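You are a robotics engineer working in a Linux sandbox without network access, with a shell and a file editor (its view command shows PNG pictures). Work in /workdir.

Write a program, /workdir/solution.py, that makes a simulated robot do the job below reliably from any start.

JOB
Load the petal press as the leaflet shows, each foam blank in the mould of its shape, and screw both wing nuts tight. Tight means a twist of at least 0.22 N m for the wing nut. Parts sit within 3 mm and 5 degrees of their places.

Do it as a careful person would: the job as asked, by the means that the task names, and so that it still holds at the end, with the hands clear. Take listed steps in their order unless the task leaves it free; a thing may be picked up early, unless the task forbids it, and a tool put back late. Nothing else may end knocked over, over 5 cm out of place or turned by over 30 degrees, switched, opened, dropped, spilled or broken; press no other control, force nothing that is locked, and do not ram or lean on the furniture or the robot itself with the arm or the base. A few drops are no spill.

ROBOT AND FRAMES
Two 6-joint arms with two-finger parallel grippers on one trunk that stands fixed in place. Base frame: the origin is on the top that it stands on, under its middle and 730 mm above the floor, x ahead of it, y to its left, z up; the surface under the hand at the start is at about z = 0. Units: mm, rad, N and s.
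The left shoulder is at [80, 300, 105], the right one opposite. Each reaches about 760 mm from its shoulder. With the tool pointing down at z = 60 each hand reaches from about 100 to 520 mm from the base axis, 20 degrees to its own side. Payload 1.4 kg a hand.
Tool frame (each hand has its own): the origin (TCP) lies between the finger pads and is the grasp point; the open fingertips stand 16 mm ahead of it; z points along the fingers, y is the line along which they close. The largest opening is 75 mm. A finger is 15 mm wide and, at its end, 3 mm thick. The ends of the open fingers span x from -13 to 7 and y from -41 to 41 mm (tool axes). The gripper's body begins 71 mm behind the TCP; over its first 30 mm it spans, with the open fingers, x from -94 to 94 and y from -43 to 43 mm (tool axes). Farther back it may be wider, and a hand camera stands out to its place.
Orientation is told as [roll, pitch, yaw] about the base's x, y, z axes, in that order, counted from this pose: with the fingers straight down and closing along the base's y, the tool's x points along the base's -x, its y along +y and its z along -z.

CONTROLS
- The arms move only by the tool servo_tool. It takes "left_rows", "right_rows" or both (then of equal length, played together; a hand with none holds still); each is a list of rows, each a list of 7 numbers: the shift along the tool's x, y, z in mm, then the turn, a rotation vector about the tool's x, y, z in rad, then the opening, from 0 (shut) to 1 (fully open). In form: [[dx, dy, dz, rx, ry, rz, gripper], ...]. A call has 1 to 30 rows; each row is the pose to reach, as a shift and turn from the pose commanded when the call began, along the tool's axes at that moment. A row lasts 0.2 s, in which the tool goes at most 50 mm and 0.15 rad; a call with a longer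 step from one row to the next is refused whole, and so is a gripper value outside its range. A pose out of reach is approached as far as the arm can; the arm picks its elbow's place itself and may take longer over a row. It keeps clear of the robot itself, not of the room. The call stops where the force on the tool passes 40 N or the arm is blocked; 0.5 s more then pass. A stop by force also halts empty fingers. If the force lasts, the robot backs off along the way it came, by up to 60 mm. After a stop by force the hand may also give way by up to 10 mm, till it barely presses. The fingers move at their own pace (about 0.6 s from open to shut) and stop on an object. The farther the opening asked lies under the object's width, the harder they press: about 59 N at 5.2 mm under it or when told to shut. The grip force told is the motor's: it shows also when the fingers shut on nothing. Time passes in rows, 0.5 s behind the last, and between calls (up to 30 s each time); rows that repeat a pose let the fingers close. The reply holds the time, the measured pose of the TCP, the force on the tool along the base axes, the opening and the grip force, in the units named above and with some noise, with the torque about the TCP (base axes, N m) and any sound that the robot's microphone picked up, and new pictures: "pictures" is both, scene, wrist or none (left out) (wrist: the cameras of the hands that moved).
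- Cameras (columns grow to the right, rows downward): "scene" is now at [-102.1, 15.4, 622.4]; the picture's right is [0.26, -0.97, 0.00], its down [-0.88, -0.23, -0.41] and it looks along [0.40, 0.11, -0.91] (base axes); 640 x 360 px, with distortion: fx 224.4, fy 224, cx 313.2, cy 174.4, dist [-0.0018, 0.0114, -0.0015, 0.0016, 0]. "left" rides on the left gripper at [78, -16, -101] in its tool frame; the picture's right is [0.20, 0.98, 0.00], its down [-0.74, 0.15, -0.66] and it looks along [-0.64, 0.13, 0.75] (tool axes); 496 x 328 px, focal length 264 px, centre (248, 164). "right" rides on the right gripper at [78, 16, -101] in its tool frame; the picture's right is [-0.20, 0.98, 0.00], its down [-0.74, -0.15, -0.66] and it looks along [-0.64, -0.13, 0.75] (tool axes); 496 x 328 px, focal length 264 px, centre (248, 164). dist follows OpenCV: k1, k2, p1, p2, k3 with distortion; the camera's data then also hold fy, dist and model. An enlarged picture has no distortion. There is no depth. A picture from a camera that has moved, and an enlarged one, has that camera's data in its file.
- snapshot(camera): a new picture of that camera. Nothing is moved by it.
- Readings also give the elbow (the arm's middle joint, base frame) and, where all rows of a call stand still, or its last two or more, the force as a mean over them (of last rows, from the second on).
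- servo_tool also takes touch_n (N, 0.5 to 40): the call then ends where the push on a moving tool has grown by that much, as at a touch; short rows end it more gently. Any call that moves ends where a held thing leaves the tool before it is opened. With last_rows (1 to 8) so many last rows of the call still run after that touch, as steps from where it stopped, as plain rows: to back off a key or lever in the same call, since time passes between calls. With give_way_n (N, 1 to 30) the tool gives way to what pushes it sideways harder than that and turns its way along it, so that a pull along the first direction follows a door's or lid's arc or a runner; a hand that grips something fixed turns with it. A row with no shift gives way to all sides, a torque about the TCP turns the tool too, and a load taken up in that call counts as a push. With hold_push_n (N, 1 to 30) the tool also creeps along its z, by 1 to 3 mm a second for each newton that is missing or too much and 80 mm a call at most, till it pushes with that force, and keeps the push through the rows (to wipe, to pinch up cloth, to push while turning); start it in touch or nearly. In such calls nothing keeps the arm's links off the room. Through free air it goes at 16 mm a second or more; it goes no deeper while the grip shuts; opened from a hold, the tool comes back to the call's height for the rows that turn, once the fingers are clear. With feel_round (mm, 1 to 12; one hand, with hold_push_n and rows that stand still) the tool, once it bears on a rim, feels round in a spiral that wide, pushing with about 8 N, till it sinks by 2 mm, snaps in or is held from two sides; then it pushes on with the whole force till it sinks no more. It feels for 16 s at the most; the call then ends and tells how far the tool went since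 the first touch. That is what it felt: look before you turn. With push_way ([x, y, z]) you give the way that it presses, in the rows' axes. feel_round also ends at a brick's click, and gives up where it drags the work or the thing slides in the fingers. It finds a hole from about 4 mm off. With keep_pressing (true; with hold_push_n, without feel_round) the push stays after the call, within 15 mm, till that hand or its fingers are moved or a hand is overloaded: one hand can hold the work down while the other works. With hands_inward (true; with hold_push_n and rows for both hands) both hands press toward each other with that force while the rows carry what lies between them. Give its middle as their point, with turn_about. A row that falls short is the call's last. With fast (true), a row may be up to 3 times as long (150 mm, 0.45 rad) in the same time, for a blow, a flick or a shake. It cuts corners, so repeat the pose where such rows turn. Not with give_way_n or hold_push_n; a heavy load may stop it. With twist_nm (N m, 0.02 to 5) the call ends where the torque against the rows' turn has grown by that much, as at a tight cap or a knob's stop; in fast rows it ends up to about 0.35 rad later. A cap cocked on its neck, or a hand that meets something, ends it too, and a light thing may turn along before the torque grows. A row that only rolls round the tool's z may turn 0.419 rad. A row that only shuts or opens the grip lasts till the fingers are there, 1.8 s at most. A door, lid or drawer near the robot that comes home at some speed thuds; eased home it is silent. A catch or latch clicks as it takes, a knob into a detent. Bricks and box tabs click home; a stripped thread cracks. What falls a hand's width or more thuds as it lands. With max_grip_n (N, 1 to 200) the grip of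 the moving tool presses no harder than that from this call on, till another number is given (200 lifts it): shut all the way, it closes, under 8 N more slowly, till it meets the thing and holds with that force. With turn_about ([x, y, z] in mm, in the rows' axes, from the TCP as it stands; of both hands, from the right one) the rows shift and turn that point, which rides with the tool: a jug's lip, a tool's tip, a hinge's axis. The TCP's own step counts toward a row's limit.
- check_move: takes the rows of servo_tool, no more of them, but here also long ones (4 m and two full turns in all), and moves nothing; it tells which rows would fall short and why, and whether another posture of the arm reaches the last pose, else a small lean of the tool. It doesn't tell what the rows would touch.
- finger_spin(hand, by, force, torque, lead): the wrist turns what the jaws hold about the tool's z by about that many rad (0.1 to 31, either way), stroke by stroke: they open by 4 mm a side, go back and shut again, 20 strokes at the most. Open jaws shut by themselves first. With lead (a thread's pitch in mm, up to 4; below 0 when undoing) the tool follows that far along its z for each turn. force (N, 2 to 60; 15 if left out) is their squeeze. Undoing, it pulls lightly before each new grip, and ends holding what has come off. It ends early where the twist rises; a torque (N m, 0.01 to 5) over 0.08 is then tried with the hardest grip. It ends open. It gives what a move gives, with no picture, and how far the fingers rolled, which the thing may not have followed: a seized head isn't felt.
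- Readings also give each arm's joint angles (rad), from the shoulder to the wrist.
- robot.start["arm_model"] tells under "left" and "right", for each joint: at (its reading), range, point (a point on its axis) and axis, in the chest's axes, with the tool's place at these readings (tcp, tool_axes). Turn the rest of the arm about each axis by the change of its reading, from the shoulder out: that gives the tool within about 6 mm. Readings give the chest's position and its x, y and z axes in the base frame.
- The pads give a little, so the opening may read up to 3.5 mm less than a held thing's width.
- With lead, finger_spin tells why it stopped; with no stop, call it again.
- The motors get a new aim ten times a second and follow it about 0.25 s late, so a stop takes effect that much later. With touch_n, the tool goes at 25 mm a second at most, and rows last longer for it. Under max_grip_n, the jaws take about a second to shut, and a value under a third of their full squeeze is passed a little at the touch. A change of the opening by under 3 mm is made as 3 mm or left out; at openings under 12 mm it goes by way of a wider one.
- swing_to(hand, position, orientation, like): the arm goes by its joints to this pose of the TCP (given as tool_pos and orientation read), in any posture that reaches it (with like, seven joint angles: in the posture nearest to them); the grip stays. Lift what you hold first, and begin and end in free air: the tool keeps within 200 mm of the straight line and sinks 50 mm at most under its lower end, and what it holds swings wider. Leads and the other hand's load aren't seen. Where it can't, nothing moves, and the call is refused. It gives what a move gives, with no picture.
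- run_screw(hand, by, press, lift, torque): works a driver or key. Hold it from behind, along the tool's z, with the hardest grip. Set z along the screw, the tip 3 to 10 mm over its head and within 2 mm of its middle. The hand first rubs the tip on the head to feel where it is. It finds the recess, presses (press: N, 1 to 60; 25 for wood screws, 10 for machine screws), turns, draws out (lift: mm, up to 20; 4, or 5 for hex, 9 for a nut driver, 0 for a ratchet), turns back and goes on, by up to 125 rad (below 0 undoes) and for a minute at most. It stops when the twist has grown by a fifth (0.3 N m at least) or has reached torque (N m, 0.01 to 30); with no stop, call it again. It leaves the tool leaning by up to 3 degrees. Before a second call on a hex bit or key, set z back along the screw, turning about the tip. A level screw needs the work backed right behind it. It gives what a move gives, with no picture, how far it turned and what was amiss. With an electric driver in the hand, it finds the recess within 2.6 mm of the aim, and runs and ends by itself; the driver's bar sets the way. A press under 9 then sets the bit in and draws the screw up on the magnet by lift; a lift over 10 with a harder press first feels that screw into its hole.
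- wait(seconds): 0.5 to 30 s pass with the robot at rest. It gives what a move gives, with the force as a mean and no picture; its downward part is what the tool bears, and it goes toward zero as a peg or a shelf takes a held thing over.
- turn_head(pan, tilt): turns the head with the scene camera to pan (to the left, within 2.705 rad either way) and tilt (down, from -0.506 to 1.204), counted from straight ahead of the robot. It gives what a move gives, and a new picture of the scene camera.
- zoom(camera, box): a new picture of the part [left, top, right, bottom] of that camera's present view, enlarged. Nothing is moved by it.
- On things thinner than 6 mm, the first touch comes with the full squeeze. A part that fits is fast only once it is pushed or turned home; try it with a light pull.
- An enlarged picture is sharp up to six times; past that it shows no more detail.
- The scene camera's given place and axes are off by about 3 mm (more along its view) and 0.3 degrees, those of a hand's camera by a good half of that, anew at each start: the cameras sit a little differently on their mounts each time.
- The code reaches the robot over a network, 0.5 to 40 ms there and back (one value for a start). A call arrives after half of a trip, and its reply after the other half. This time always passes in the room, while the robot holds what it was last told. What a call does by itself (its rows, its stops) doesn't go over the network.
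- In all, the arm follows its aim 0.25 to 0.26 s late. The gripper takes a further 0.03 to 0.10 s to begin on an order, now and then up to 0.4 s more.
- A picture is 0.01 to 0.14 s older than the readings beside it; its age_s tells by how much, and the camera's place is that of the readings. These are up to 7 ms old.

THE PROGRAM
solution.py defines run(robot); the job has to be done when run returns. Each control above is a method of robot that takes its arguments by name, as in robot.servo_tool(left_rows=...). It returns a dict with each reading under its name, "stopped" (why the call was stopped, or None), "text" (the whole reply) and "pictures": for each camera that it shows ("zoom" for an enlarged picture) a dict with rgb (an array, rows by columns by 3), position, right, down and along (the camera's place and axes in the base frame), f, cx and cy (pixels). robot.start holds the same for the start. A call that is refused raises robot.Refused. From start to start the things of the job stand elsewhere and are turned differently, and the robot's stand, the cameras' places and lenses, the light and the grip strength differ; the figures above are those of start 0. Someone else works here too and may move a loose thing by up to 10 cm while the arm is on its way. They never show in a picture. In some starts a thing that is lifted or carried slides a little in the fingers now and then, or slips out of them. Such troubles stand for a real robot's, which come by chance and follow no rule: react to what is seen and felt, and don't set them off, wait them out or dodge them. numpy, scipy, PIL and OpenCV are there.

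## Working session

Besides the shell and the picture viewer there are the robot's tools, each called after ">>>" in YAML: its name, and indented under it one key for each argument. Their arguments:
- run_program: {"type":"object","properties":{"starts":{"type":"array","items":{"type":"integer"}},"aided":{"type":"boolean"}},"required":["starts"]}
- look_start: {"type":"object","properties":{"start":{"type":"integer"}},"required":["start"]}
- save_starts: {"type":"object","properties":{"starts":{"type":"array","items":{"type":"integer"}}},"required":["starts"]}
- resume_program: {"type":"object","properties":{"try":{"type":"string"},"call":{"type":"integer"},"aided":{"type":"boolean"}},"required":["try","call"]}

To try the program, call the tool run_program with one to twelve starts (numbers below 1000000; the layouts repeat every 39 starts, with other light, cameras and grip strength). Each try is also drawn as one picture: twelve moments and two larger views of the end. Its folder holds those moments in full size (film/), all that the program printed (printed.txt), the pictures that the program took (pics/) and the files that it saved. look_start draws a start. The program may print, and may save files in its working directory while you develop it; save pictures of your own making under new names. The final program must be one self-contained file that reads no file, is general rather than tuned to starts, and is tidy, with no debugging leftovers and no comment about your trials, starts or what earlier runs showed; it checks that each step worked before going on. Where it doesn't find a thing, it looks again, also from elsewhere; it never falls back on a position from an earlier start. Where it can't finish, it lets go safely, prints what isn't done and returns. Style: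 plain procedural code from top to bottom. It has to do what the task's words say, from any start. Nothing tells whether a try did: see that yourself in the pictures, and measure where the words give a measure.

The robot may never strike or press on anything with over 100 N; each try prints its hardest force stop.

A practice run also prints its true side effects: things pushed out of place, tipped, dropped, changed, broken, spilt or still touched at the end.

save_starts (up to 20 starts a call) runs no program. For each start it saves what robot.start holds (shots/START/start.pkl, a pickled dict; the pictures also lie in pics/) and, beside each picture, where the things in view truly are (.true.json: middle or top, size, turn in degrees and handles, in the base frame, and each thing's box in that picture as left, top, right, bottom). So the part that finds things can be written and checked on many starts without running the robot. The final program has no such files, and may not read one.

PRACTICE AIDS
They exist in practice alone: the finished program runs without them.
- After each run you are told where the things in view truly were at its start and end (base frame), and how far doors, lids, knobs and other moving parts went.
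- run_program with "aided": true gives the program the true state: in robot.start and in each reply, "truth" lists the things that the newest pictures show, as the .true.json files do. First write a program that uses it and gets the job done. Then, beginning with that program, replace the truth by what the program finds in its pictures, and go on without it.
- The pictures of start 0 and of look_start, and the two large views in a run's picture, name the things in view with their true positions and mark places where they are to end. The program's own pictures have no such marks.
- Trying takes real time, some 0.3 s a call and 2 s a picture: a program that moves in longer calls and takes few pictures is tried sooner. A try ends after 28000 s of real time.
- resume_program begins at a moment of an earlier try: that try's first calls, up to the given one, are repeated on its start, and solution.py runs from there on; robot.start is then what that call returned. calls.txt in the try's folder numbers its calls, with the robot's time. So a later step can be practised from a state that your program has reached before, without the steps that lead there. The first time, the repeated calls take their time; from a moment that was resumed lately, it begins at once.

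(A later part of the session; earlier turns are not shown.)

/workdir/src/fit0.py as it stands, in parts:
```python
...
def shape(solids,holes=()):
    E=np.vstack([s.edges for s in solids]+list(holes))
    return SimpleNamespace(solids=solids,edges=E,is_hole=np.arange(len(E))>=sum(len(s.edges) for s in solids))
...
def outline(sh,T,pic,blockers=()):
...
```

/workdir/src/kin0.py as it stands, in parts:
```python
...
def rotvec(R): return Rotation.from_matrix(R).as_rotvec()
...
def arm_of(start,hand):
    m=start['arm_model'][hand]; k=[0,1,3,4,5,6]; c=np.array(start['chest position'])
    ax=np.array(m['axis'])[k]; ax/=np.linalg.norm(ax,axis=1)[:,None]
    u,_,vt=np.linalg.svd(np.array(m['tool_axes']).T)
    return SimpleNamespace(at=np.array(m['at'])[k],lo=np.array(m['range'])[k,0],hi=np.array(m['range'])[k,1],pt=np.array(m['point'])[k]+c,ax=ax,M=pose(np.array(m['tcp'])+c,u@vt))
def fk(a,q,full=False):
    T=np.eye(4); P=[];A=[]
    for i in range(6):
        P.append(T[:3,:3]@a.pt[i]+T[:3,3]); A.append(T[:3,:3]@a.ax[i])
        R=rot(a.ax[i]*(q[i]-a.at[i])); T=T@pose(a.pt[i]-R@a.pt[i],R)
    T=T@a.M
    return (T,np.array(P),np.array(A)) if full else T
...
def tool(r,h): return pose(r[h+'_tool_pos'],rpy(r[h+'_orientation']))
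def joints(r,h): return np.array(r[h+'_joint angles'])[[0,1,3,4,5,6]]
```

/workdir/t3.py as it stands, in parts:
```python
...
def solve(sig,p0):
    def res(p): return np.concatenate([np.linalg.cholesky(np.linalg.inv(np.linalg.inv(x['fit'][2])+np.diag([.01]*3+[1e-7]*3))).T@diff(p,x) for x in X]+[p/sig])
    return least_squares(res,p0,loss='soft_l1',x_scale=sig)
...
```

```bash
cd /workdir; python3 - <<'E'
exec(open('src/kin0.py').read())
for s in (0,7):
    st=pickle.load(open(f'shots/{s}/start.pkl','rb'))
    print(st.keys())
    for h in ('left','right'):
        a=arm_of(st,h)
        np.set_printoptions(precision=3)
        q=np.array([0,0,0,0,np.pi/2,0.])
        T,P,A=fk(a,np.array([0,0,np.pi/2,0,np.pi/2,0.]),True)
        print(h,a.at,a.lo,a.hi); print(np.c_[P,A]); print(T)
        T=fk(a,joints(st,h)); print('vs reading',T[:3,3]-tool(st,h)[:3,3],np.degrees(rotvec(T[:3,:3]@tool(st,h)[:3,:3].T)))
E
head -30 runs/008_start18/calls.txt | cut -c1-200; ls runs
```

```text
dict_keys(['stopped', 'text', 'time_s', 'left_tool_pos', 'left_orientation', 'left_contact_force', 'left_wrist_torque', 'left_width', 'left_gripper_force', 'left_joint angles', 'left_elbow', 'right_tool_pos', 'right_orientation', 'right_contact_force', 'right_wrist_torque', 'right_width', 'right_gripper_force', 'right_joint angles', 'right_elbow', 'chest position', 'chest axes', 'head pan, tilt', 'pictures', 'arm_model'])
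left [0.009 0.432 1.33  1.382 1.562 0.014] [-2.583 -1.536  0.035 -1.536  0.035 -2.059] [3.019 2.059 3.054 1.536 3.107 2.059]
[[ 60.2   300.     64.      0.      0.     -1.   ]
 [ 80.201 299.988 104.9     0.      1.      0.   ]
 [ 80.162 299.937 368.895   0.      1.     -0.   ]
 [325.229 300.012 428.939   0.      1.     -0.   ]
 [399.254 299.979 468.383   0.     -0.      1.   ]
 [434.531 300.02  428.852  -1.      0.      0.   ]]
[[ -0.      0.      1.    565.526]
 [  0.      1.     -0.    299.977]
 [ -1.      0.     -0.    384.914]
 [  0.      0.      0.      1.   ]]
vs reading [0.165 0.172 0.275] [ 0.01  -0.022  0.052]
right [0.01  0.443 1.286 1.424 1.558 0.012] [-2.583 -1.536  0.035 -1.536  0.035 -2.059] [3.019 2.059 3.054 1.536 3.107 2.059]
[[  60.2   -300.      64.       0.       0.       1.   ]
 [  80.201 -300.002  104.9     -0.       1.       0.   ]
 [  80.213 -299.956  368.951   -0.       1.       0.   ]
 [ 325.141 -300.     428.924   -0.       1.       0.   ]
 [ 399.09  -299.989  468.481    0.       0.      -1.   ]
 [ 434.45  -300.023  428.987    1.       0.       0.   ]]
[[   0.      -0.       1.     565.483]
 [  -0.       1.       0.    -299.933]
 [  -1.      -0.       0.     385.01 ]
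 [   0.       0.       0.       1.   ]]
vs reading [ 0.224 -0.377 -0.313] [-0.016 -0.029  0.007]
dict_keys(['stopped', 'text', 'time_s', 'left_tool_pos', 'left_orientation', 'left_contact_force', 'left_wrist_torque', 'left_width', 'left_gripper_force', 'left_joint angles', 'left_elbow', 'right_tool_pos', 'right_orientation', 'right_contact_force', 'right_wrist_torque', 'right_width', 'right_gripper_force', 'right_joint angles', 'right_elbow', 'chest position', 'chest axes', 'head pan, tilt', 'pictures', 'arm_model'])
left [ 0.008  0.43   1.327  1.399  1.569 -0.009] [-2.583 -1.536  0.035 -1.536  0.035 -2.059] [3.019 2.059 3.054 1.536 3.107 2.059]
[[ 60.1   300.1    64.      0.      0.     -1.   ]
 [ 80.101 300.061 104.9    -0.      1.      0.   ]
 [ 80.076 300.041 368.909  -0.      1.     -0.   ]
 [325.113 300.063 428.927  -0.      1.     -0.   ]
 [399.082 300.073 468.438  -0.     -0.      1.   ]
 [434.423 300.104 428.914  -1.     -0.     -0.   ]]
[[  0.     -0.      1.    565.434]
 [  0.      1.      0.    300.132]
 [ -1.      0.      0.    384.888]
 [  0.      0.      0.      1.   ]]
vs reading [ 0.392 -0.289  0.213] [ 0.003 -0.153 -0.056]
right [0.008 0.442 1.285 1.425 1.561 0.015] [-2.583 -1.536  0.035 -1.536  0.035 -2.059] [3.019 2.059 3.054 1.536 3.107 2.059]
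[[  60.1   -299.9     64.       0.       0.       1.   ]
 [  80.101 -299.854  104.9     -0.       1.       0.   ]
 [  80.068 -299.824  368.907   -0.       1.       0.   ]
 [ 325.121 -299.855  428.906   -0.       1.       0.   ]
 [ 399.111 -299.851  468.384   -0.      -0.      -1.   ]
 [ 434.429 -299.882  428.853    1.       0.       0.   ]]
[[   0.       0.       1.     565.41 ]
 [  -0.       1.      -0.    -299.848]
 [  -1.      -0.       0.     384.831]
 [   0.       0.       0.       1.   ]]
vs reading [ 0.352 -0.118 -0.156] [-0.022 -0.028 -0.113]
1 1.3 s turn_head
2 3.1 s servo_tool
3 4.6 s swing_to
4 6.2 s servo_tool
5 6.2 s snapshot
6 7.9 s servo_tool
7 8.0 s snapshot
8 9.7 s servo_tool
9 9.7 s snapshot
10 11.7 s servo_tool
11 11.7 s snapshot
12 13.6 s servo_tool
13 13.7 s snapshot
14 15.4 s servo_tool
15 15.4 s snapshot
16 17.8 s servo_tool
17 19.3 s wait
18 19.4 s zoom
19 21.5 s servo_tool
20 23.0 s wait
21 23.1 s zoom
22 26.0 s servo_tool
23 27.6 s wait
24 27.6 s zoom
25 29.5 s servo_tool
26 31.1 s wait
27 31.1 s zoom
28 34.8 s servo_tool
29 35.6 s servo_tool
30 37.1 s wait
002_start1
003_start1
004_start1
005_start5
006_start18
007_start18
008_start18
009_start5
```

```bash
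cd /workdir; mkdir -p old dev; mv t?.py exp.py cal5.pkl old/ 2>/dev/null; mv src/kin0.py src/fit0.py src/mot0.py old/
python3 - <<'E'
import pickle
for s in range(20):
    st=pickle.load(open(f'/workdir/shots/{s}/start.pkl','rb'))
    print(s,[(k,p['rgb'].shape[:2],round(p['f'],1),round(p['cx'],1),round(p['cy'],1),'dist' in p) for k,p in st['pictures'].items()],st['head pan, tilt'],st['pictures']['scene']['position'])
print(st['pictures']['left'].keys())
E
cat mont.py
```

```text
0 [('scene', (360, 640), 224.4, 313.2, 174.4, True), ('right', (328, 496), 263.7, 248.0, 164.0, False), ('left', (328, 496), 263.7, 248.0, 164.0, False)] [0.26, 1.145] [-102.1   15.4  622.4]
1 [('scene', (360, 640), 229.5, 313.2, 174.4, True), ('right', (328, 496), 263.7, 248.0, 164.0, False), ('left', (328, 496), 263.7, 248.0, 164.0, False)] [-0.023, 1.089] [-96.2  -1.5 625.8]
2 [('scene', (360, 640), 246.5, 313.2, 174.4, True), ('right', (328, 496), 263.7, 248.0, 164.0, False), ('left', (328, 496), 263.7, 248.0, 164.0, False)] [0.311, 0.888] [-87.5  23.2 639.9]
3 [('scene', (360, 640), 278.4, 313.2, 174.4, True), ('right', (328, 496), 263.7, 248.0, 164.0, False), ('left', (328, 496), 263.7, 248.0, 164.0, False)] [0.229, 0.993] [-91.7  15.9 632.3]
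4 [('scene', (360, 640), 276.3, 313.2, 174.4, True), ('right', (328, 496), 263.7, 248.0, 164.0, False), ('left', (328, 496), 263.7, 248.0, 164.0, False)] [0.379, 0.998] [-95.2  25.8 631.8]
5 [('scene', (360, 640), 267.5, 313.2, 174.4, True), ('right', (328, 496), 263.7, 248.0, 164.0, False), ('left', (328, 496), 263.7, 248.0, 164.0, False)] [0.26, 1.023] [-94.1  17.6 630.2]
6 [('scene', (360, 640), 228.9, 313.2, 174.4, True), ('right', (328, 496), 263.7, 248.0, 164.0, False), ('left', (328, 496), 263.7, 248.0, 164.0, False)] [0.442, 1.035] [-99.1  28.9 629.3]
7 [('scene', (360, 640), 252.6, 313.2, 174.4, True), ('right', (328, 496), 263.7, 248.0, 164.0, False), ('left', (328, 496), 263.7, 248.0, 164.0, False)] [0.511, 1.073] [-103.3   31.8  626.9]
8 [('scene', (360, 640), 292.0, 313.2, 174.4, True), ('right', (328, 496), 263.7, 248.0, 164.0, False), ('left', (328, 496), 263.7, 248.0, 164.0, False)] [0.337, 1.073] [-98.8  21.5 626.8]
9 [('scene', (360, 640), 311.2, 313.2, 174.4, True), ('right', (328, 496), 263.7, 248.0, 164.0, False), ('left', (328, 496), 263.7, 248.0, 164.0, False)] [0.408, 0.981] [-95.   28.  633.1]
10 [('scene', (360, 640), 226.0, 313.2, 174.4, True), ('right', (328, 496), 263.7, 248.0, 164.0, False), ('left', (328, 496), 263.7, 248.0, 164.0, False)] [0.138, 0.883] [-84.3  10.4 640.3]
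11 [('scene', (360, 640), 247.3, 313.2, 174.4, True), ('right', (328, 496), 263.7, 248.0, 164.0, False), ('left', (328, 496), 263.7, 248.0, 164.0, False)] [0.19, 1.023] [-93.   12.9 630.1]
12 [('scene', (360, 640), 261.8, 313.2, 174.4, True), ('right', (328, 496), 263.7, 248.0, 164.0, False), ('left', (328, 496), 263.7, 248.0, 164.0, False)] [0.543, 1.049] [-103.    34.5  628.5]
13 [('scene', (360, 640), 259.2, 313.2, 174.4, True), ('right', (328, 496), 263.7, 248.0, 164.0, False), ('left', (328, 496), 263.7, 248.0, 164.0, False)] [0.286, 1.073] [-97.7  18.3 626.9]
14 [('scene', (360, 640), 224.4, 313.2, 174.4, True), ('right', (328, 496), 263.7, 248.0, 164.0, False), ('left', (328, 496), 263.7, 248.0, 164.0, False)] [0.442, 0.983] [-96.   30.1 633. ]
15 [('scene', (360, 640), 296.3, 313.2, 174.4, True), ('right', (328, 496), 263.7, 248.0, 164.0, False), ('left', (328, 496), 263.7, 248.0, 164.0, False)] [0.312, 1.049] [-96.7  20.4 628.4]
16 [('scene', (360, 640), 290.4, 313.2, 174.4, True), ('right', (328, 496), 263.7, 248.0, 164.0, False), ('left', (328, 496), 263.7, 248.0, 164.0, False)] [0.269, 0.983] [-91.9  18.7 632.9]
17 [('scene', (360, 640), 261.7, 313.2, 174.4, True), ('right', (328, 496), 263.7, 248.0, 164.0, False), ('left', (328, 496), 263.7, 248.0, 164.0, False)] [0.374, 1.025] [-96.6  24.8 630. ]
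18 [('scene', (360, 640), 263.3, 313.2, 174.4, True), ('right', (328, 496), 263.7, 248.0, 164.0, False), ('left', (328, 496), 263.7, 248.0, 164.0, False)] [0.469, 1.121] [-105.    28.   623.8]
19 [('scene', (360, 640), 243.8, 313.2, 174.4, True), ('right', (328, 496), 263.7, 248.0, 164.0, False), ('left', (328, 496), 263.7, 248.0, 164.0, False)] [0.372, 1.105] [-100.7   23.1  623.1]
dict_keys(['position', 'right', 'down', 'along', 'f', 'cx', 'cy', 'age_s', 'rgb'])
import cv2,numpy as np
def mont(ims,fn,cols=3,w=640,labels=None,rgb=True):
    out=[]
    h=max(int(round(i.shape[0]*w/i.shape[1])) for i in ims)
    for k,i in enumerate(ims):
        if i.ndim==2: i=np.dstack([i]*3)
        j=cv2.resize(i,(w,int(round(i.shape[0]*w/i.shape[1]))),interpolation=cv2.INTER_AREA if w<i.shape[1] else cv2.INTER_CUBIC)
        c=np.zeros((h,w,3),np.uint8); c[:j.shape[0]]=j[...,::-1] if rgb else j
        if labels: cv2.putText(c,str(labels[k]),(4,16),0,0.55,(0,255,255),1,cv2.LINE_AA)
        out.append(c)
    while len(out)%cols: out.append(np.zeros_like(out[0]))
    cv2.imwrite(fn,np.vstack([np.hstack(out[i:i+cols]) for i in range(0,len(out),cols)]))
```

```bash
cd /workdir; cat > src/1_geometry.py <<'E'
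"""Loads the petal press in the leaflet's order and screws both wing nuts tight.

The head camera surveys the table, and the hand cameras measure each thing before it is taken and each
place before something is put there. Every picture is fitted with a wire model of the thing. One Kalman
filter turns these fits into the poses of the things and the errors of the arms and cameras.

Units: mm, rad, N. A pose is a 4 x 4 matrix. A thing's frame lies in the middle of its underside, with x
along its length and z up.
"""
from itertools import product
from types import SimpleNamespace

import cv2
import numpy as np
from scipy.linalg import block_diag
from scipy.spatial import ConvexHull
from scipy.spatial.transform import Rotation

DEG = np.pi / 180
HANDS = ("left", "right")
S = SimpleNamespace()  # all that the program knows of the robot and the table


# ---------------------------------------------------------------- poses and solids

def pose(place=(0, 0, 0), turn=(0, 0, 0)):
    T = np.eye(4)
    T[:3, :3] = cv2.Rodrigues(np.asarray(turn, float))[0]
    T[:3, 3] = place
    return T


def frame(place, *axes):
    T = pose(place)
    T[:3, :3] = np.transpose(axes)
    return T


def shift(x=0, y=0, z=0):
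    return pose((x, y, z))


def turn(x=0, y=0, z=0):
    return pose(turn=(x, y, z))


def inv(T):
    return frame(-T[:3, 3] @ T[:3, :3], *T[:3, :3])


def apply(T, points):
    return np.asarray(points, float) @ T[:3, :3].T + T[:3, 3]


def nudge(T, d):
    """T after a shift and turn d along its own axes."""
    return T @ pose(d[:3], d[3:])


def between(A, B):
    """The shift and turn along A's axes that lead from A to B."""
    D = inv(A) @ B
    return np.r_[D[:3, 3], Rotation.from_matrix(D[:3, :3]).as_rotvec()]


def heading(T):
    return np.arctan2(T[1, 0], T[0, 0])


def norm(v):
    return np.linalg.norm(v, axis=-1)


def oval(a, b, power=1.0, corners=20):
    t = np.arange(corners) * 2 * np.pi / corners
    return np.c_[a * np.cos(t), b * np.sign(np.sin(t)) * np.abs(np.sin(t)) ** power]


def solid(corners, spacing=3.0):
    """A convex body: its planes, and points along its edges with the tangent and the two faces' normals."""
    corners = np.array(list(corners), float)
    hull = ConvexHull(corners)
    edges = []
    for face, (triangle, neighbours) in enumerate(zip(hull.simplices, hull.neighbors)):
        for k, other in enumerate(neighbours):
            n1, n2 = hull.equations[face, :3], hull.equations[other, :3]
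            if other > face and n1 @ n2 < 0.9999:
                a, b = corners[np.delete(triangle, k)]
                count = max(1, round(norm(b - a) / spacing))
                edges += [[*(a + (b - a) * (i + 0.5) / count), *((b - a) / norm(b - a)), *n1, *n2]
                          for i in range(count)]
    return SimpleNamespace(planes=np.unique(hull.equations.round(6), axis=0), edges=np.array(edges), corners=corners)


def box(xs, ys, zs, spacing=3.0):
    return solid(product(xs, ys, zs), spacing)


def prism(outline, z0, z1, spacing=3.0):
    return solid([(x, y, z) for x, y in outline for z in (z0, z1)], spacing)


def rim(outline, z):
    """Edge points round a hole in a level face."""
    along = np.roll(outline, -1, axis=0) - outline
    tx, ty = (along / norm(along)[:, None]).T
    zero = np.zeros(len(outline))
    return np.c_[outline + along / 2, zero + z, tx, ty, zero, zero, zero, zero + 1, -ty, tx, zero]


def shape(solids, rims=()):
    edges = np.vstack([s.edges for s in solids] + list(rims))
    points = np.vstack([s.corners for s in solids] + [edges[:, :3]])
    return SimpleNamespace(solids=solids, edges=edges, points=points, radius=norm(points).max())


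def outside(body, points):
    """How far each point lies outside a shape, at the least."""
    return np.min([(points @ s.planes[:, :3].T + s.planes[:, 3]).max(axis=1) for s in body.solids], axis=0)


def gap(a, A, b, B):
    """The distance between shape a at pose A and shape b at pose B."""
    D = inv(A) @ B
    if norm(D[:3, 3]) > a.radius + b.radius + 30:
        return 30.0
    return min(outside(a, apply(D, b.points)).min(), outside(b, apply(inv(D), a.points)).min())


def hidden(body, eye, points, margin):
    """Which points the shape, grown by margin, hides from the eye (all in the shape's frame)."""
    result = np.zeros(len(points), bool)
    for s in body.solids:
        a = s.planes[:, :3] @ eye + s.planes[:, 3] - margin
        b = points @ s.planes[:, :3].T + s.planes[:, 3] - margin
        t = a / np.where(a == b, 1e-9, a - b)
        enter = np.where((a > 0) & (b <= 0), t, 0).max(axis=1, initial=0)
        leave = np.where((a <= 0) & (b > 0), t, 1).min(axis=1, initial=1)
        result |= ~((a > 0) & (b > 0)).any(axis=1) & (enter < leave)
    return result


E
cat > src/2_models.py <<'E'
# ---------------------------------------------------------------- the kit

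LAYERS = (("blue", "leaf"), ("orange", "lily"), ("teal", "tulip"))  # the leaflet's moulds and blanks, bottom up
BLANKS = {"leaf": (44.5, 17.0, 2.0), "lily": (40.5, 19.5, 1.37), "tulip": (32.5, 21.0, 0.95)}
STUD_X, STUD_R, STUD_TOP = 70.0, 4.0, 118.0
PLATE_H, BAR_H, BLANK_H, WASHER_H = 12.0, 14.0, 3.0, 2.0
HUB_R, HUB_H, NUT_H = 8.5, 12.0, 22.0
WING = ((8, 3.4), (13.8, 4.8), (19.7, 13.8), (18.6, 20.3), (16.2, 22), (12.5, 22), (10.8, 20.3), (7, 11.5))
TIGHT = 0.22


def plate_shape(width, height, rims=()):
    holes = [rim(oval(4.9, 4.9) + (x, 0), height) for x in (-STUD_X, STUD_X)]
    return shape([box((-85, 85), (-width / 2, width / 2), (0, height))], holes + list(rims))


def kit_shapes():
    studs = [prism(oval(STUD_R, STUD_R, corners=16) + (x, 0), PLATE_H, STUD_TOP) for x in (-STUD_X, STUD_X)]
    wings = [solid([(side * r, y, z) for r, z in WING for y in (-1.8, 1.8)], 1.5) for side in (-1, 1)]
    shapes = {"base": shape([box((-100, 100), (-50, 50), (0, PLATE_H))] + studs), "bar": plate_shape(48, BAR_H)}
    for colour, blank in LAYERS:
        a, b, power = BLANKS[blank]
        shapes[colour + " mould"] = plate_shape(56, PLATE_H, [rim(oval(a + 1, b + 1, power), PLATE_H)])
        shapes[colour + " cover"] = plate_shape(56, PLATE_H)
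        shapes[blank] = shape([prism(oval(a, b, power), 0, BLANK_H)])
    for k in "12":
        shapes["washer " + k] = shape([prism(oval(12, 12, corners=36), 0, WASHER_H)], [rim(oval(4.7, 4.7), WASHER_H)])
        shapes["nut " + k] = shape([prism(oval(HUB_R, HUB_R), 0, HUB_H, 1.5)] + wings)
    return shapes


SHAPES = kit_shapes()


# ---------------------------------------------------------------- the robot

# Joints, the same way round for both arms: base yaw, shoulder, elbow and wrist pitch, wrist yaw, roll.
ARM_FOOT = {"left": np.array([60.0, 300.0, 0.0]), "right": np.array([60.0, -300.0, 0.0])}
SHOULDER_OUT, SHOULDER_UP, UPPER_ARM, WRIST_LINK = 20.1, 104.9, 264.0, 74.0
FOREARM, FOREARM_BEND = np.hypot(245.0, 60.0), np.arctan2(60.0, 245.0)
WRIST_IN_TOOL = np.array([-44.0, 0.0, -166.3])
JOINT_LOW = np.array([-2.55, -1.536, 0.035, -1.536, -1.536, -2.059])
JOINT_HIGH = np.array([2.55, 2.059, 3.054, 1.536, 1.536, 2.059])
FULL_OPENING, FINGERTIP = 75.0, 14.0
FINGER = ((13.4, -5.3, -0.3, 2.5), (-13.15, -30.0, 0.8, 7.2), (-56.0, -61.5, 2.5, 25.1))  # z, rear x, inner, outer y
MOUNT = {"left": frame((77.6, -16.1, -101.2), (0.2026, 0.9793, 0), (-0.7387, 0.1528, -0.6566), (-0.6430, 0.1330, 0.7543)),
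         "right": frame((77.6, 16.1, -101.2), (-0.2026, 0.9793, 0), (-0.7387, -0.1528, -0.6566), (-0.6430, -0.1330, 0.7543))}
DOWN = turn(y=np.pi)  # the tool pointing straight down


def finger_shape(opening, spacing=3.0):
    levels = [[(x, opening / 2 + y, z) for x in (rear, 6.5) for y in (inner, outer)] for z, rear, inner, outer in FINGER]
    return shape([solid(np.array(a + b) * (1, side, 1), spacing) for a, b in zip(levels, levels[1:]) for side in (-1, 1)])


def hand_shape(hand, opening):
    """Fingers, body, wrist motor and camera, for keeping clear of things."""
    y = MOUNT[hand][1, 3]
    parts = [box((-94, 8), (-48, 48), (-101, -64), 8), box((-80, -8), (-36, 36), (-205, -101), 12),
             box((58, 96), (y - 19, y + 19), (-122, -82), 8), box((0, 70), (y - 14, y + 14), (-135, -100), 12)]
    return shape(finger_shape(opening, 5.0).solids + parts)


def arm_points(hand, q):
    """Shoulder, elbow, wrist pitch joint and wrist centre."""
    out, up = np.array([np.cos(q[0]), np.sin(q[0]), 0]), np.array([0, 0, 1.0])
    points = [ARM_FOOT[hand] + SHOULDER_OUT * out + SHOULDER_UP * up]
    for length, angle in ((UPPER_ARM, q[1]), (FOREARM, q[1] + q[2] - FOREARM_BEND), (WRIST_LINK, q[1] + q[2] + q[3])):
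        points.append(points[-1] + length * (np.sin(angle) * out + np.cos(angle) * up))
    return np.array(points)


def forward(hand, q):
    T = turn(z=q[0]) @ turn(y=q[1] + q[2] + q[3]) @ turn(x=-q[4]) @ turn(z=q[5])
    T[:3, 3] = arm_points(hand, q)[-1] - T[:3, :3] @ WRIST_IN_TOOL
    return T


def backward(hand, T):
    """The joint angles for a tool pose; the arm is stretched out where the pose is too far away."""
    wrist = apply(T, WRIST_IN_TOOL) - ARM_FOOT[hand]
    yaw = np.arctan2(wrist[1], wrist[0])
    M = turn(z=-yaw) @ T
    pitch = np.arctan2(M[0, 2], M[2, 2]) % (2 * np.pi)
    out = np.hypot(*wrist[:2]) - SHOULDER_OUT - WRIST_LINK * np.sin(pitch)
    up = wrist[2] - SHOULDER_UP - WRIST_LINK * np.cos(pitch)
    bend = np.arccos(np.clip((out ** 2 + up ** 2 - UPPER_ARM ** 2 - FOREARM ** 2) / (2 * UPPER_ARM * FOREARM), -1, 1))
    shoulder = np.arctan2(out, up) - np.arctan2(FOREARM * np.sin(bend), UPPER_ARM + FOREARM * np.cos(bend))
    elbow = bend + FOREARM_BEND
    return np.array([yaw, shoulder, elbow, pitch - shoulder - elbow, np.arcsin(np.clip(M[1, 2], -1, 1)),
                     np.arctan2(M[1, 0], M[1, 1])])


def joint_room(q):
    """How far the joints are from their limits, and the arm from being stretched out."""
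    return min((q - JOINT_LOW).min(), (JOINT_HIGH - q).min(), q[2] - FOREARM_BEND - 0.35)


def read_pose(reply, hand):
    T = pose(reply[hand + "_tool_pos"])
    T[:3, :3] = Rotation.from_euler("xyz", reply[hand + "_orientation"]).as_matrix() @ DOWN[:3, :3]
    return T


E
cat > /tmp/t.py <<'E'
exec(open('/workdir/src/1_geometry.py').read()+open('/workdir/src/2_models.py').read())
import pickle
np.set_printoptions(precision=4,suppress=True)
st=pickle.load(open('/workdir/shots/0/start.pkl','rb'))
for h in HANDS:
    T=read_pose(st,h); q=backward(h,T); print(q,st[h+'_joint angles'],between(T,forward(h,q)))
    M=MOUNT[h][:3,:3]; print(M.T@M)
rng=np.random.default_rng(0)
ns={}; exec(open('/workdir/old/kin0.py').read(),ns)
for h,sg in (('left',np.array([-1,1,1,1,1,-1])),('right',np.array([1,1,1,1,-1,1]))):
    a=ns['arm_of'](st,h)
    for i in range(4):
        q=np.array([0,.4,1.4,1,0,0])+rng.uniform(-.6,.6,6)
        qq=q*sg+[0,0,0,0,np.pi/2,0]
        print(between(ns['fk'](a,qq),forward(h,q)), np.abs(backward(h,forward(h,q))-q).max())
E
python3 /tmp/t.py
```

```text
[-0.0095  0.4312  1.3307  1.3816 -0.009  -0.0135] [0.009, 0.431, 0.0, 1.33, 1.382, 1.562, 0.014] [ 0.  0. -0.  0. -0.  0.]
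[[ 1.0001 -0.     -0.    ]
 [-0.      1.0001  0.    ]
 [-0.      0.      1.0001]]
[0.011  0.4432 1.2846 1.4256 0.0122 0.013 ] [0.01, 0.443, 0.0, 1.286, 1.424, 1.559, 0.012] [-0.  0.  0. -0. -0. -0.]
[[1.0001 0.     0.    ]
 [0.     1.0001 0.    ]
 [0.     0.     1.0001]]
[ 0.07  0.11 -0.07 -0.   -0.   -0.  ] 3.3306690738754696e-16
[ 0.11  0.02  0.11  0.   -0.   -0.  ] 6.661338147750939e-16
[ 0.07  0.13 -0.02 -0.   -0.   -0.  ] 3.3306690738754696e-16
[ 0.06  0.   -0.09 -0.   -0.   -0.  ] 2.220446049250313e-16
[ 0.08 -0.05  0.05  0.    0.    0.  ] 3.885780586188048e-16
[ 0.12  0.01 -0.08  0.    0.    0.  ] 2.220446049250313e-16
[ 0.13 -0.04  0.07  0.    0.    0.  ] 4.440892098500626e-16
[ 0.15 -0.03 -0.05  0.    0.    0.  ] 2.220446049250313e-16
```

```bash
cd /workdir; python3 - <<'E'
import re
p='src/2_models.py'; s=open(p).read()
a=s.index('MOUNT = {'); b=s.index('DOWN = turn')
s=s[:a]+'''MOUNT = {hand: shift(77.6, 16.1 * side, -101.2) @ turn(z=0.204 * side) @ turn(y=-0.7163) @ turn(z=np.pi / 2)
         for hand, side in zip(HANDS, (-1, 1))}  # the hand cameras in the tool frames
'''+s[b:]
open(p,'w').write(s)
E
cat > src/3_filter.py <<'E'
# ---------------------------------------------------------------- the filter

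PLAY = np.array([0.12, 0.08, 0.08, 0.1, 0.12, 0.15]) * DEG  # what the joints' zeros and sag leave unexplained


def spread(x, y, z, roll, pitch, yaw):
    """Standard deviations of a pose, from mm and degrees."""
    return np.array([x, y, z, roll * DEG, pitch * DEG, yaw * DEG])


def reset_state(key, sigma):
    """Starts an estimate anew: zero, with these standard deviations and no ties to the others."""
    if key not in S.slot:
        S.slot[key] = np.arange(len(sigma)) + len(S.x)
        S.x, S.P = np.r_[S.x, np.zeros(len(sigma))], block_diag(S.P, np.eye(len(sigma)))
    k = S.slot[key]
    S.x[k] = S.P[k, :] = S.P[:, k] = 0
    S.P[k, k] = np.square(sigma)


def start_filter():
    S.slot, S.x, S.P, S.things = {}, np.zeros(0), np.zeros((0, 0)), {}
    reset_state("head", spread(3, 3, 5, 0.3, 0.3, 0.3))
    for hand in HANDS:
        reset_state(hand + " zeros", np.full(6, 1.8 * DEG))
        reset_state(hand + " sag", np.full(3, 0.3 * DEG))
        reset_state(hand + " play", PLAY)
        reset_state(hand + " mount", spread(1.5, 1.5, 3, 0.25, 0.25, 0.25))


def joint_errors(hand, q, x):
    """What the true joint angles have beyond the read ones."""
    wrist = np.sin(q[1] + q[2] + q[3]) * np.cos(q[4])
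    elbow = np.sin(q[1] + q[2] - FOREARM_BEND) + 0.4 * wrist
    sag = x[S.slot[hand + " sag"]] * (1.3 * np.sin(q[1]) + elbow, elbow, wrist)
    return x[S.slot[hand + " zeros"]] + x[S.slot[hand + " play"]] + np.r_[0, sag, 0, 0]


def tool_at(hand, q, x=None):
    return forward(hand, q + joint_errors(hand, q, S.x if x is None else x))


def tool_pose(hand, x=None):
    return tool_at(hand, S.arms[hand].q, x)


def joints_for(hand, T):
    """The joint readings at which the tool truly stands at T."""
    q = backward(hand, T)
    return q - joint_errors(hand, q - joint_errors(hand, q, S.x), S.x)


def thing_pose(name, x=None):
    x = S.x if x is None else x
    thing = S.things[name]
    T = nudge(thing.anchor, x[S.slot[name]])
    return tool_pose(thing.hand, x) @ T if thing.hand else T


def eye_pose(view, x=None):
    x = S.x if x is None else x
    if view.camera == "scene":
        return nudge(view.given, x[S.slot["head"]])
    return nudge(tool_pose(view.camera, x) @ MOUNT[view.camera], x[S.slot[view.camera + " mount"]])


def jacobian(function, *owners):
    """The derivative of function(x) by the states of these things, hands or the head."""
    hands = [S.things[name].hand for name in owners if name in S.things]
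    keys = [key for key in S.slot if key in owners or key.split()[0] in set(HANDS) & {*owners, *hands}]
    here = function(S.x)
    J = np.zeros((len(here), len(S.x)))
    for i in np.concatenate([S.slot[key] for key in keys]):
        x = S.x.copy()
        x[i] += 1e-5
        J[:, i] = (function(x) - here) / 1e-5
    return J


def pose_jacobian(function, *owners):
    here = function(S.x)
    return jacobian(lambda x: between(here, function(x)), *owners)


def update(J, information, pull, floor=0):
    """A Kalman update by a measurement of J x, given as its information and information times residual."""
    gain = S.P @ J.T @ np.linalg.inv(np.eye(len(J)) + information @ (J @ S.P @ J.T + floor))
    S.x = S.x + gain @ pull
    S.P = S.P - gain @ information @ J @ S.P
    S.P = (S.P + S.P.T) / 2


def insist(residual, sigma, *owners):
    """Tells the filter that residual(x) is zero within sigma."""
    information = np.diag(1 / np.square(sigma))
    update(jacobian(residual, *owners), information, -information @ residual(S.x))


def loosen(key, sigma):
    S.P[S.slot[key], S.slot[key]] += np.square(sigma)


def set_thing(name, T, sigma):
    S.things[name] = SimpleNamespace(anchor=T, hand=None)
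    reset_state(name, sigma)


def attach(name, hand):
    """From now on the thing moves with this hand, or with the table if hand is None."""
    def local(x):
        return inv(tool_pose(hand, x)) @ thing_pose(name, x) if hand else thing_pose(name, x)

    F = np.eye(len(S.x))
    F[S.slot[name]] = pose_jacobian(local, name, hand)
    S.things[name] = SimpleNamespace(anchor=local(S.x), hand=hand)
    S.x[S.slot[name]] = 0
    S.P = F @ S.P @ F.T


def held_pose(name):
    """A held thing's pose in the tool frame."""
    return nudge(S.things[name].anchor, S.x[S.slot[name]])


def note_joints(hand, q):
    """Takes new joint readings; a joint that has moved has a new play."""
    kept = np.exp(-np.abs(q - S.arms[hand].q) / 0.08)
    k = S.slot[hand + " play"]
    S.x[k] *= kept
    S.P[k, :] *= kept[:, None]
    S.P[:, k] *= kept
    loosen(hand + " play", PLAY * np.sqrt(1 - kept ** 2))
    S.arms[hand].q = q


E
cat > src/4_vision.py <<'E'
# ---------------------------------------------------------------- fitting models to pictures

def as_view(camera, picture):
    given = frame(picture["position"], picture["right"], picture["down"], picture["along"])
    given[:3, :3] = Rotation.from_matrix(given[:3, :3]).as_matrix()
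    return SimpleNamespace(camera=camera, given=given, rgb=picture["rgb"], f=picture["f"], blurred={},
                           centre=np.array([picture["cx"], picture["cy"]]), size=np.array(picture["rgb"].shape[1::-1]))


def project(view, points):
    """Pixels of points in the camera's frame."""
    return view.centre + view.f * points[..., :2] / np.maximum(points[..., 2:], 1)


def in_picture(view, pixels, margin=3):
    return ((pixels > margin) & (pixels < view.size - margin)).all(axis=-1)


def snapshot(hand):
    return as_view(hand, S.robot.snapshot(camera=hand)["pictures"][hand])


def zoom(camera, points):
    """An enlarged picture that holds these points of the base frame, or None if they are out of view."""
    lens = S.lenses[camera]
    pixels = project(lens, apply(inv(eye_pose(lens)), points))
    if not in_picture(lens, pixels.mean(axis=0), -10):
        return None
    low, high = pixels.min(axis=0), pixels.max(axis=0)
    half = lens.size / 2 * np.clip(((high - low + 8) / lens.size).max(), 1 / 6, 1)
    middle = np.clip((low + high) / 2, half, lens.size - half)
    corners = [int(v) for v in (*np.ceil(middle - half), *np.floor(middle + half))]
    return as_view(camera, S.robot.zoom(camera=camera, box=corners)["pictures"]["zoom"])


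def blurred(view, sigma):
    if sigma not in view.blurred:
        view.blurred[sigma] = cv2.GaussianBlur(view.rgb.astype(np.float32), (0, 0), sigma)
    return view.blurred[sigma]


def sample(image, pixels):
    grid = (pixels - 0.5).astype(np.float32).reshape(len(pixels), -1, 2)
    values = cv2.remap(image, grid[..., 0], grid[..., 1], cv2.INTER_LINEAR, borderMode=cv2.BORDER_REPLICATE)
    return values.reshape(pixels.shape[:-1] + image.shape[2:])


def blockers_for(view, name):
    """The shapes that may hide a thing, each with its pose in the camera's frame."""
    found = [(SHAPES[other], thing_pose(other)) for other in S.things if other != name]
    for hand in HANDS:
        opening = S.arms[hand].opening
        if hand != view.camera:
            found += [(hand_shape(hand, opening), tool_pose(hand)), (arm_shape(hand, S.arms[hand].q), np.eye(4))]
        elif name != "fingers":
            found.append((finger_shape(opening), tool_pose(hand)))
    back = inv(eye_pose(view))
    return [(body, back @ T) for body, T in found]


def visible_edges(view, body, Z, blockers):
    """The edge points of a shape at pose Z in the camera's frame that show, and whether each is on its outline."""
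    eye, E = inv(Z)[:3, 3], body.edges
    facing = [((eye - E[:, :3]) * E[:, k:k + 3]).sum(axis=1) > 0 for k in (6, 9)]
    on_outline = facing[0] != facing[1]
    sharp = (E[:, 6:9] * E[:, 9:12]).sum(axis=1) < 0.5
    k = np.flatnonzero((on_outline | facing[0] & sharp) & (apply(Z, E[:, :3])[:, 2] > 20))
    k = k[in_picture(view, project(view, apply(Z, E[k, :3])))]
    k = k[~hidden(body, eye, E[k, :3], -0.3)]
    for other, B in blockers:
        k = k[~hidden(other, inv(B)[:3, 3], apply(inv(B) @ Z, E[k, :3]), 0.3)]
    return E[k], on_outline[k]


def edge_pixels(view, edges, Z):
    """The pixels of edge points, their outward normals in the picture, and how the pixels move with the pose."""
    points = apply(Z, edges[:, :3])
    pixels = project(view, points)
    lens = np.zeros((len(points), 2, 3))
    lens[:, 0, 0] = lens[:, 1, 1] = 1
    lens[:, :, 2] = -points[:, :2] / points[:, 2:]
    G = lens @ Z[:3, :3] * (view.f / points[:, 2])[:, None, None]
    tangent = np.einsum("nij,nj->ni", G, edges[:, 3:6])
    normal = tangent[:, ::-1] * (1, -1) / np.maximum(norm(tangent), 1e-9)[:, None]
    outward = np.einsum("ni,nij,nj->n", normal, G, edges[:, 6:9] + edges[:, 9:12])
    return pixels, normal * np.where(outward < 0, -1, 1)[:, None], np.concatenate([G, np.cross(edges[:, None, :3], G)], 2)


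def nearest_edges(view, pixels, normals, reach):
    """How far along each normal the likeliest edge lies, and how clear it is (0 to 1)."""
    steps = np.arange(-np.ceil(reach) - 1.5, np.ceil(reach) + 1.6, 0.5)
    line = pixels[:, None] + steps[:, None] * normals[:, None]
    aside = normals[:, None, ::-1] * (1, -1)
    colours = sum(sample(blurred(view, 0.7), line + k * aside) for k in (-1, 0, 1)) / 3
    slope, steps = norm(colours[:, 2:] - colours[:, :-2]), steps[2:-2]
    before, here, after = slope[:, :-2], slope[:, 1:-1], slope[:, 2:]
    likely = ((here >= before) & (here > after) & (here > 2)) * np.sqrt(here) * np.exp(-(steps / reach) ** 2)
    best = np.arange(len(pixels)), likely.argmax(axis=1)
    a, b, c = before[best], here[best], after[best]
    offsets = steps[best[1]] + 0.25 * np.clip((a - c) / np.minimum(a - 2 * b + c, -1e-6), -1, 1)
    return offsets, (likely[best] > 0) * b ** 2 / (b ** 2 + 36)


def edge_maps(view, sigma):
    """For eight directions of the normal, how clear an edge there is near each pixel."""
    dx, dy = (cv2.Sobel(blurred(view, 1.0), cv2.CV_32F, *order) / 8 for order in ((1, 0), (0, 1)))
    slopes = [norm(dx * np.cos(a) + dy * np.sin(a)) for a in np.arange(8) * np.pi / 8]
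    clear = [np.maximum(slopes[k] - slopes[k - 4], 0) ** 2 for k in range(8)]
    size = np.ones((2 * round(sigma) + 1,) * 2)
    return np.array([cv2.GaussianBlur(cv2.dilate(c / (c + 40), size), (0, 0), sigma) for c in clear])


def likely_starts(view, edges, weights, Z, prior):
    """Changes of the pose Z, drawn from the prior, that lay the edges on edges of the picture."""
    pixels, normals, G = edge_pixels(view, edges, Z)
    doubt = np.median(np.sqrt(np.einsum("nij,jk,nik->n", G, prior, G)))
    starts = np.zeros((1, 6))
    if doubt < 2:
        return starts
    few = slice(None, None, 1 + len(edges) // 160)
    bins = np.round(np.arctan2(normals[few, 1], normals[few, 0]) * 8 / np.pi).astype(int) % 8
    root, random = np.linalg.cholesky(prior), np.random.default_rng(0)
    for width in (1.3, 0.4, 0.15):
        draws = np.vstack([starts, (starts[:, None] + width * random.normal(size=(len(starts), 3000 // len(starts), 6)))
                          .reshape(-1, 6)])
        moved = pixels[few] + np.einsum("nij,mj->mni", G[few], draws @ root.T)
        u, v = np.moveaxis(np.clip(moved, 0, view.size - 1).astype(int), -1, 0)
        maps = edge_maps(view, np.clip(doubt * width / 8, 0.7, 4))
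        scores = maps[bins, v, u] @ weights[few] / weights[few].sum() - 0.004 * (draws ** 2).sum(axis=1)
        chosen = []
        while len(chosen) < (20 if width > 0.2 else 5) and scores.max() > -1:
            chosen.append(scores.argmax())
            scores[np.abs(moved[:, ::8] - moved[chosen[-1], ::8]).max(axis=(1, 2)) < 2 + doubt * width / 4] = -1
        starts = draws[chosen]
    return np.vstack([np.zeros(6), starts @ root.T])


def refine(view, body, Z, prior, blockers, d):
    """Fits the edges from the change d of the pose Z on. Gives the change, its information and the fit's quality."""
    stiffness = np.linalg.inv(prior)
    for reach in (6, 4, 3, 2, 1.5, 1.5):
        if reach in (6, 2):
            edges, on_outline = visible_edges(view, body, nudge(Z, d), blockers)
            if len(edges) < 8:
                return SimpleNamespace(quality=0.0, merit=-np.inf)
            weights = np.where(on_outline, 1, 0.5)
        pixels, normals, G = edge_pixels(view, edges, nudge(Z, d))
        offsets, clear = nearest_edges(view, pixels, normals, reach)
        J, change = np.einsum("ni,nij->nj", normals, G), np.zeros(6)
        for scale in np.geomspace(reach, max(0.6, reach / 4), 5):
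            w = weights * clear / (1 + ((offsets - J @ change) / scale) ** 2) ** 2
            information = (J.T * w) @ J
            change = np.linalg.solve(information + stiffness, (J.T * w) @ offsets - stiffness @ d)
        d = between(Z, nudge(nudge(Z, d), change))
    quality = np.average(clear / (1 + (offsets - J @ change) ** 4), weights=weights)
    surprise = d @ stiffness @ d
    return SimpleNamespace(d=d, information=information, quality=quality, surprise=surprise, count=len(edges),
                           merit=quality - 0.004 * surprise)


def fit(view, body, Z, prior, blockers):
    edges, on_outline = visible_edges(view, body, Z, blockers)
    if len(edges) < 8:
        return SimpleNamespace(quality=0.0, merit=-np.inf)
    starts = likely_starts(view, edges, np.where(on_outline, 1, 0.5), Z, prior)
    return max((refine(view, body, Z, prior, blockers, d) for d in starts), key=lambda f: f.merit)


def observe(view, name, least=0.45):
    """Fits a thing, or the camera's own fingers, in a picture just taken, and learns from it if it is there."""
    if view is None:
        return False
    if name == "fingers":
        body, target = finger_shape(S.arms[view.camera].opening), lambda x: tool_pose(view.camera, x)
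    else:
        body, target = SHAPES[name], lambda x: thing_pose(name, x)

    def relative(x):
        return inv(eye_pose(view, x)) @ target(x)

    J = pose_jacobian(relative, name, "head" if view.camera == "scene" else view.camera)
    floor = np.diag(spread(0.2, 0.2, 0.2, 0.1, 0.1, 0.1) ** 2)
    prior = J @ S.P @ J.T + floor
    found = fit(view, body, relative(S.x), prior, blockers_for(view, name))
    debug_fit(view, name, body, relative(S.x), found)  #D
    if found.quality < least or found.surprise > 40:
        return False
    update(J, found.information, (np.linalg.inv(prior) + found.information) @ found.d, floor)
    return True


E
python3 - <<'E'
p='/workdir/src/2_models.py'; s=open(p).read()
s=s.replace('''def forward(hand, q):''','''def arm_shape(hand, q):
    """The arm's pillar and links in the base frame."""
    joints = np.vstack([ARM_FOOT[hand], arm_points(hand, q)])
    ball = np.array([c for c in product((-1, 0, 1), repeat=3) if any(c)])
    ball = ball / norm(ball)[:, None]
    return shape([solid(np.vstack([a + r * ball, b + r * ball]), 40)
                  for a, b, r in zip(joints, joints[1:], (55, 55, 50, 50))])


def forward(hand, q):''')
s=s.replace("from itertools import product","from functools import lru_cache\nfrom itertools import product")
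open(p,'w').write(s)
E
```

```text
(no output)
```

```bash
cd /workdir; python3 - <<'E'
p='/workdir/src/2_models.py'; s=open(p).read()
s=s.replace('''def finger_shape(opening, spacing=3.0):''','''@lru_cache(maxsize=None)
def finger_shape(opening, spacing=3.0):''')
s=s.replace('''def hand_shape(hand, opening):''','''@lru_cache(maxsize=None)
def hand_shape(hand, opening):''')
open(p,'w').write(s)
p='/workdir/src/4_vision.py'; s=open(p).read()
s=s.replace('''        opening = S.arms[hand].opening
        if hand != view''','''        opening = round(S.arms[hand].opening)
        if hand != view''')
open(p,'w').write(s)
E
cat > src/5_motion.py <<'E'
# ---------------------------------------------------------------- moving the arms

FRICTION = np.array([0.42, 1.15, 1.15, 0.92, 0.62, 0.6]) * DEG  # how far each joint trails its aim, to begin with
ROW_MM, ROW_RAD = 47.0, 0.14


def start_arms():
    S.arms = {}
    for hand in HANDS:
        T = read_pose(S.robot.start, hand)
        S.arms[hand] = SimpleNamespace(q=backward(hand, T), aim=backward(hand, T), grip=1.0, opening=FULL_OPENING,
                                       lag={-1: -FRICTION, 1: FRICTION.copy()})


def take_reply(reply):
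    S.reply = reply
    for hand in HANDS:
        note_joints(hand, backward(hand, read_pose(reply, hand)))
        S.arms[hand].opening = float(np.clip(reply[hand + "_width"], 0, FULL_OPENING))
    return reply


def rows_needed(hand, a, b, speed=1.0):
    poses = [forward(hand, a + (b - a) * s) for s in np.linspace(0, 1, 5)]
    steps = np.array([between(A, B) for A, B in zip(poses, poses[1:])])
    return max(1, int(np.ceil(4 * max(norm(steps[:, :3]).max() / ROW_MM, norm(steps[:, 3:]).max() / ROW_RAD) / speed)))


def joint_line(hand, a, b, speed=1.0):
    count = rows_needed(hand, a, b, speed)
    return [a + (b - a) * (k + 1) / count for k in range(count)]


def regain_aim(hand):
    """After a stop the robot's aim isn't known; aiming at the present pose makes it known again."""
    S.arms[hand].aim = S.arms[hand].q
    try:
        take_reply(S.robot.swing_to(hand=hand, position=[float(v) for v in S.reply[hand + "_tool_pos"]],
                                    orientation=[float(v) for v in S.reply[hand + "_orientation"]]))
    except S.robot.Refused:
        pass


def send(hand, aims, **options):
    """Plays these joint aims, one to a row. False if the call was stopped."""
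    arm, rows = S.arms[hand], []
    for aim in aims:
        rows += joint_line(hand, rows[-1] if rows else arm.aim, np.clip(aim, JOINT_LOW + 0.002, JOINT_HIGH - 0.002))
    for first in range(0, len(rows), 20):
        part, origin = rows[first:first + 20], forward(hand, arm.aim)
        steps = [[*between(origin, forward(hand, aim)).tolist(), arm.grip] for aim in part]
        reply = take_reply(S.robot.servo_tool(**{hand + "_rows": steps}, **options))
        arm.aim = part[-1]
        if reply["stopped"]:
            print("   STOPPED", reply["stopped"])  #D
            regain_aim(hand)
            return False
    return True


def drive(hand, path, hold=2, learn=True, **options):
    """Takes the joints along a path of readings. Each aim leads by what friction will hold the joint back."""
    arm = S.arms[hand]
    q, way, run_up, aims = arm.q, np.zeros(6), np.zeros(6), []
    for goal in path:
        change = np.where(np.abs(goal - q) > 0.06 * DEG, goal - q, 0)
        run_up = np.where(change * way < 0, 0, run_up) + np.abs(change)
        way, q = np.where(change != 0, np.sign(change), way), q + change
        aims.append(q + np.select([way < 0, way > 0], [arm.lag[-1], arm.lag[1]], (arm.lag[-1] + arm.lag[1]) / 2))
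    if not send(hand, aims + aims[-1:] * hold, **options):
        return False
    if learn and hold >= 2:
        miss = np.clip(q - arm.q, -0.6 * DEG, 0.6 * DEG) * (run_up > 0.5 * DEG)
        for side in (-1, 1):
            arm.lag[side] += miss * np.where(way == side, 0.7, -0.2)
    return True


def set_grip(hand, opening, rows=2, **options):
    S.arms[hand].grip = float(np.clip(opening / FULL_OPENING, 0, 1))
    return send(hand, [S.arms[hand].aim] * rows, **options)


E
cat > build.sh <<'E'
#!/bin/bash
# ./build.sh            -> final solution (debug lines stripped)
# ./build.sh dev/x.py   -> development build
cd /workdir
if [ -z "$1" ]; then cat src/[1-9]*.py | grep -v '#D$' > solution.py
else cat src/[1-9]*.py dev/debug.py "$@" > solution.py; fi
python3 -m py_compile solution.py && wc -l solution.py
E
chmod +x build.sh
cat > dev/debug.py <<'E'


# ================================================================ development helpers
import pickle, time
np.set_printoptions(precision=2, suppress=True, linewidth=200)
DBG = SimpleNamespace(n=0, save=True, truth={})


def fmt(d):
    return np.r_[d[:3], d[3:] / DEG]


def debug_fit(view, name, body, Z, found):
    DBG.n += 1
    ok = hasattr(found, "d")
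    print(f"   fit#{DBG.n} {view.camera} {name}: " + (f"q={found.quality:.2f} n={found.count} chi={found.surprise:.1f} d={fmt(found.d)}" if ok else "not in view"))
    if not DBG.save:
        return
    im = cv2.resize(view.rgb, None, fx=2, fy=2, interpolation=cv2.INTER_CUBIC)
    bl = blockers_for(view, name)
    for T, col in ((Z, (255, 0, 255)),) + (((nudge(Z, found.d), (0, 255, 0)),) if ok else ()):
        E, _ = visible_edges(view, body, T, bl)
        for u, v in project(view, apply(T, E[:, :3])) * 2:
            im[int(v) - 1:int(v) + 1, int(u) - 1:int(u) + 1] = col
    cv2.imwrite(f"fit{DBG.n:03d}_{name.replace(' ', '_')}.jpg", im[..., ::-1], [1, 85])


def dev_start(robot):
    S.robot, S.reply = robot, robot.start
    start_filter()
    start_arms()
    S.lenses = {c: as_view(c, robot.start["pictures"][c]) for c in robot.start["pictures"]}
E
cat > dev/e1.py <<'E'


def run(robot):
    dev_start(robot)
    rng = np.random.default_rng(0)
    hand = "left"; arm = S.arms[hand]
    log = []
    for trial in range(14):
        T = shift(300 + rng.uniform(-40, 60), 220 + rng.uniform(-60, 60), 175) @ turn(z=rng.uniform(-1.6, 1.6)) @ DOWN
        goal = backward(hand, T)
        if joint_room(goal) < 0.05:
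            T = shift(z=-15) @ T @ turn(y=-0.0); goal = backward(hand, T)
        goal = np.clip(goal, JOINT_LOW + 0.06, JOINT_HIGH - 0.06); T = forward(hand, goal)
        drive(hand, joint_line(hand, arm.q, goal, 0.9), hold=3)
        print(trial, "first", (goal - arm.q) / DEG, "mm", between(T, forward(hand, arm.q))[:3])
        way = rng.choice([-1, 1], 6)
        for it in range(4):
            back = 0.8 if trial % 2 else 1.3
            drive(hand, [goal - way * back * DEG] * 3 + [goal], hold=3)
            print("    again", back, (goal - arm.q) / DEG, "mm", between(T, forward(hand, arm.q))[:3], 'lag', np.where(way > 0, arm.lag[1], arm.lag[-1]) / DEG)
E
./build.sh dev/e1.py
```

```text
718 solution.py
```

>>> run_program:
  starts: [5]
  aided: true

```text
start 5: the program crashed; ended at 0 s after 0 calls; force stops 0; side effects: none; picture: runs/010_start5/film.png
truly, at the start (base frame, mm): press base middle [402.0, 188.0, 59.0], turned 120.0 degrees; petal mould middle [364.0, 551.0, 12.0], turned -93.0 degrees; leaf blank middle [354.0, 389.0, 16.0], turned -93.0 degrees; mould cover middle [526.0, -174.0, 12.0], turned -169.0 degrees; petal mould middle [508.0, 588.0, 12.0], turned -68.0 degrees; lily blank middle [459.0, 383.0, 16.0], turned -93.0 degrees; mould cover middle [353.0, -195.0, 12.0], turned 57.0 degrees; petal mould middle [208.0, 572.0, 12.0], turned -93.0 degrees; tulip blank middle [250.0, 395.0, 16.0], turned -93.0 degrees; mould cover middle [202.0, -201.0, 11.0], turned -101.0 degrees; clamp bar middle [440.0, 5.0, 13.0], turned 0.0 degrees; washer middle [315.0, 35.0, 15.0], turned 90.0 degrees; washer middle [315.0, -27.0, 15.0], turned 90.0 degrees; wing nut middle [142.0, 45.0, 9.0], turned 57.0 degrees;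 wing nut middle [91.0, -64.0, 9.0], turned 168.0 degrees; parts board middle [360.0, 489.0, 7.0], turned -93.0 degrees
truly, at the end (base frame, mm): press base middle [402.0, 188.0, 59.0], turned 120.0 degrees; petal mould middle [364.0, 551.0, 12.0], turned -93.0 degrees; leaf blank middle [354.0, 389.0, 16.0], turned -93.0 degrees; mould cover middle [526.0, -174.0, 12.0], turned -169.0 degrees; petal mould middle [508.0, 588.0, 12.0], turned -68.0 degrees; lily blank middle [459.0, 383.0, 16.0], turned -93.0 degrees; mould cover middle [353.0, -195.0, 12.0], turned 57.0 degrees; petal mould middle [208.0, 572.0, 12.0], turned -93.0 degrees; tulip blank middle [250.0, 395.0, 16.0], turned -93.0 degrees; mould cover middle [202.0, -201.0, 11.0], turned -101.0 degrees; clamp bar middle [440.0, 5.0, 13.0], turned 0.0 degrees; washer middle [315.0, 35.0, 15.0], turned 90.0 degrees; washer middle [315.0, -27.0, 15.0], turned 90.0 degrees; wing nut middle [142.0, 45.0, 9.0], turned 57.0 degrees; wing nut middle [91.0, -64.0, 9.0], turned 168.0 degrees; parts board middle [360.0, 489.0, 7.0], turned -93.0 degrees
Traceback (most recent call last):
  File "solution.py", line 193, in <module>
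    @lru_cache(maxsize=None)
     ^^^^^^^^^
NameError: name 'lru_cache' is not defined
```

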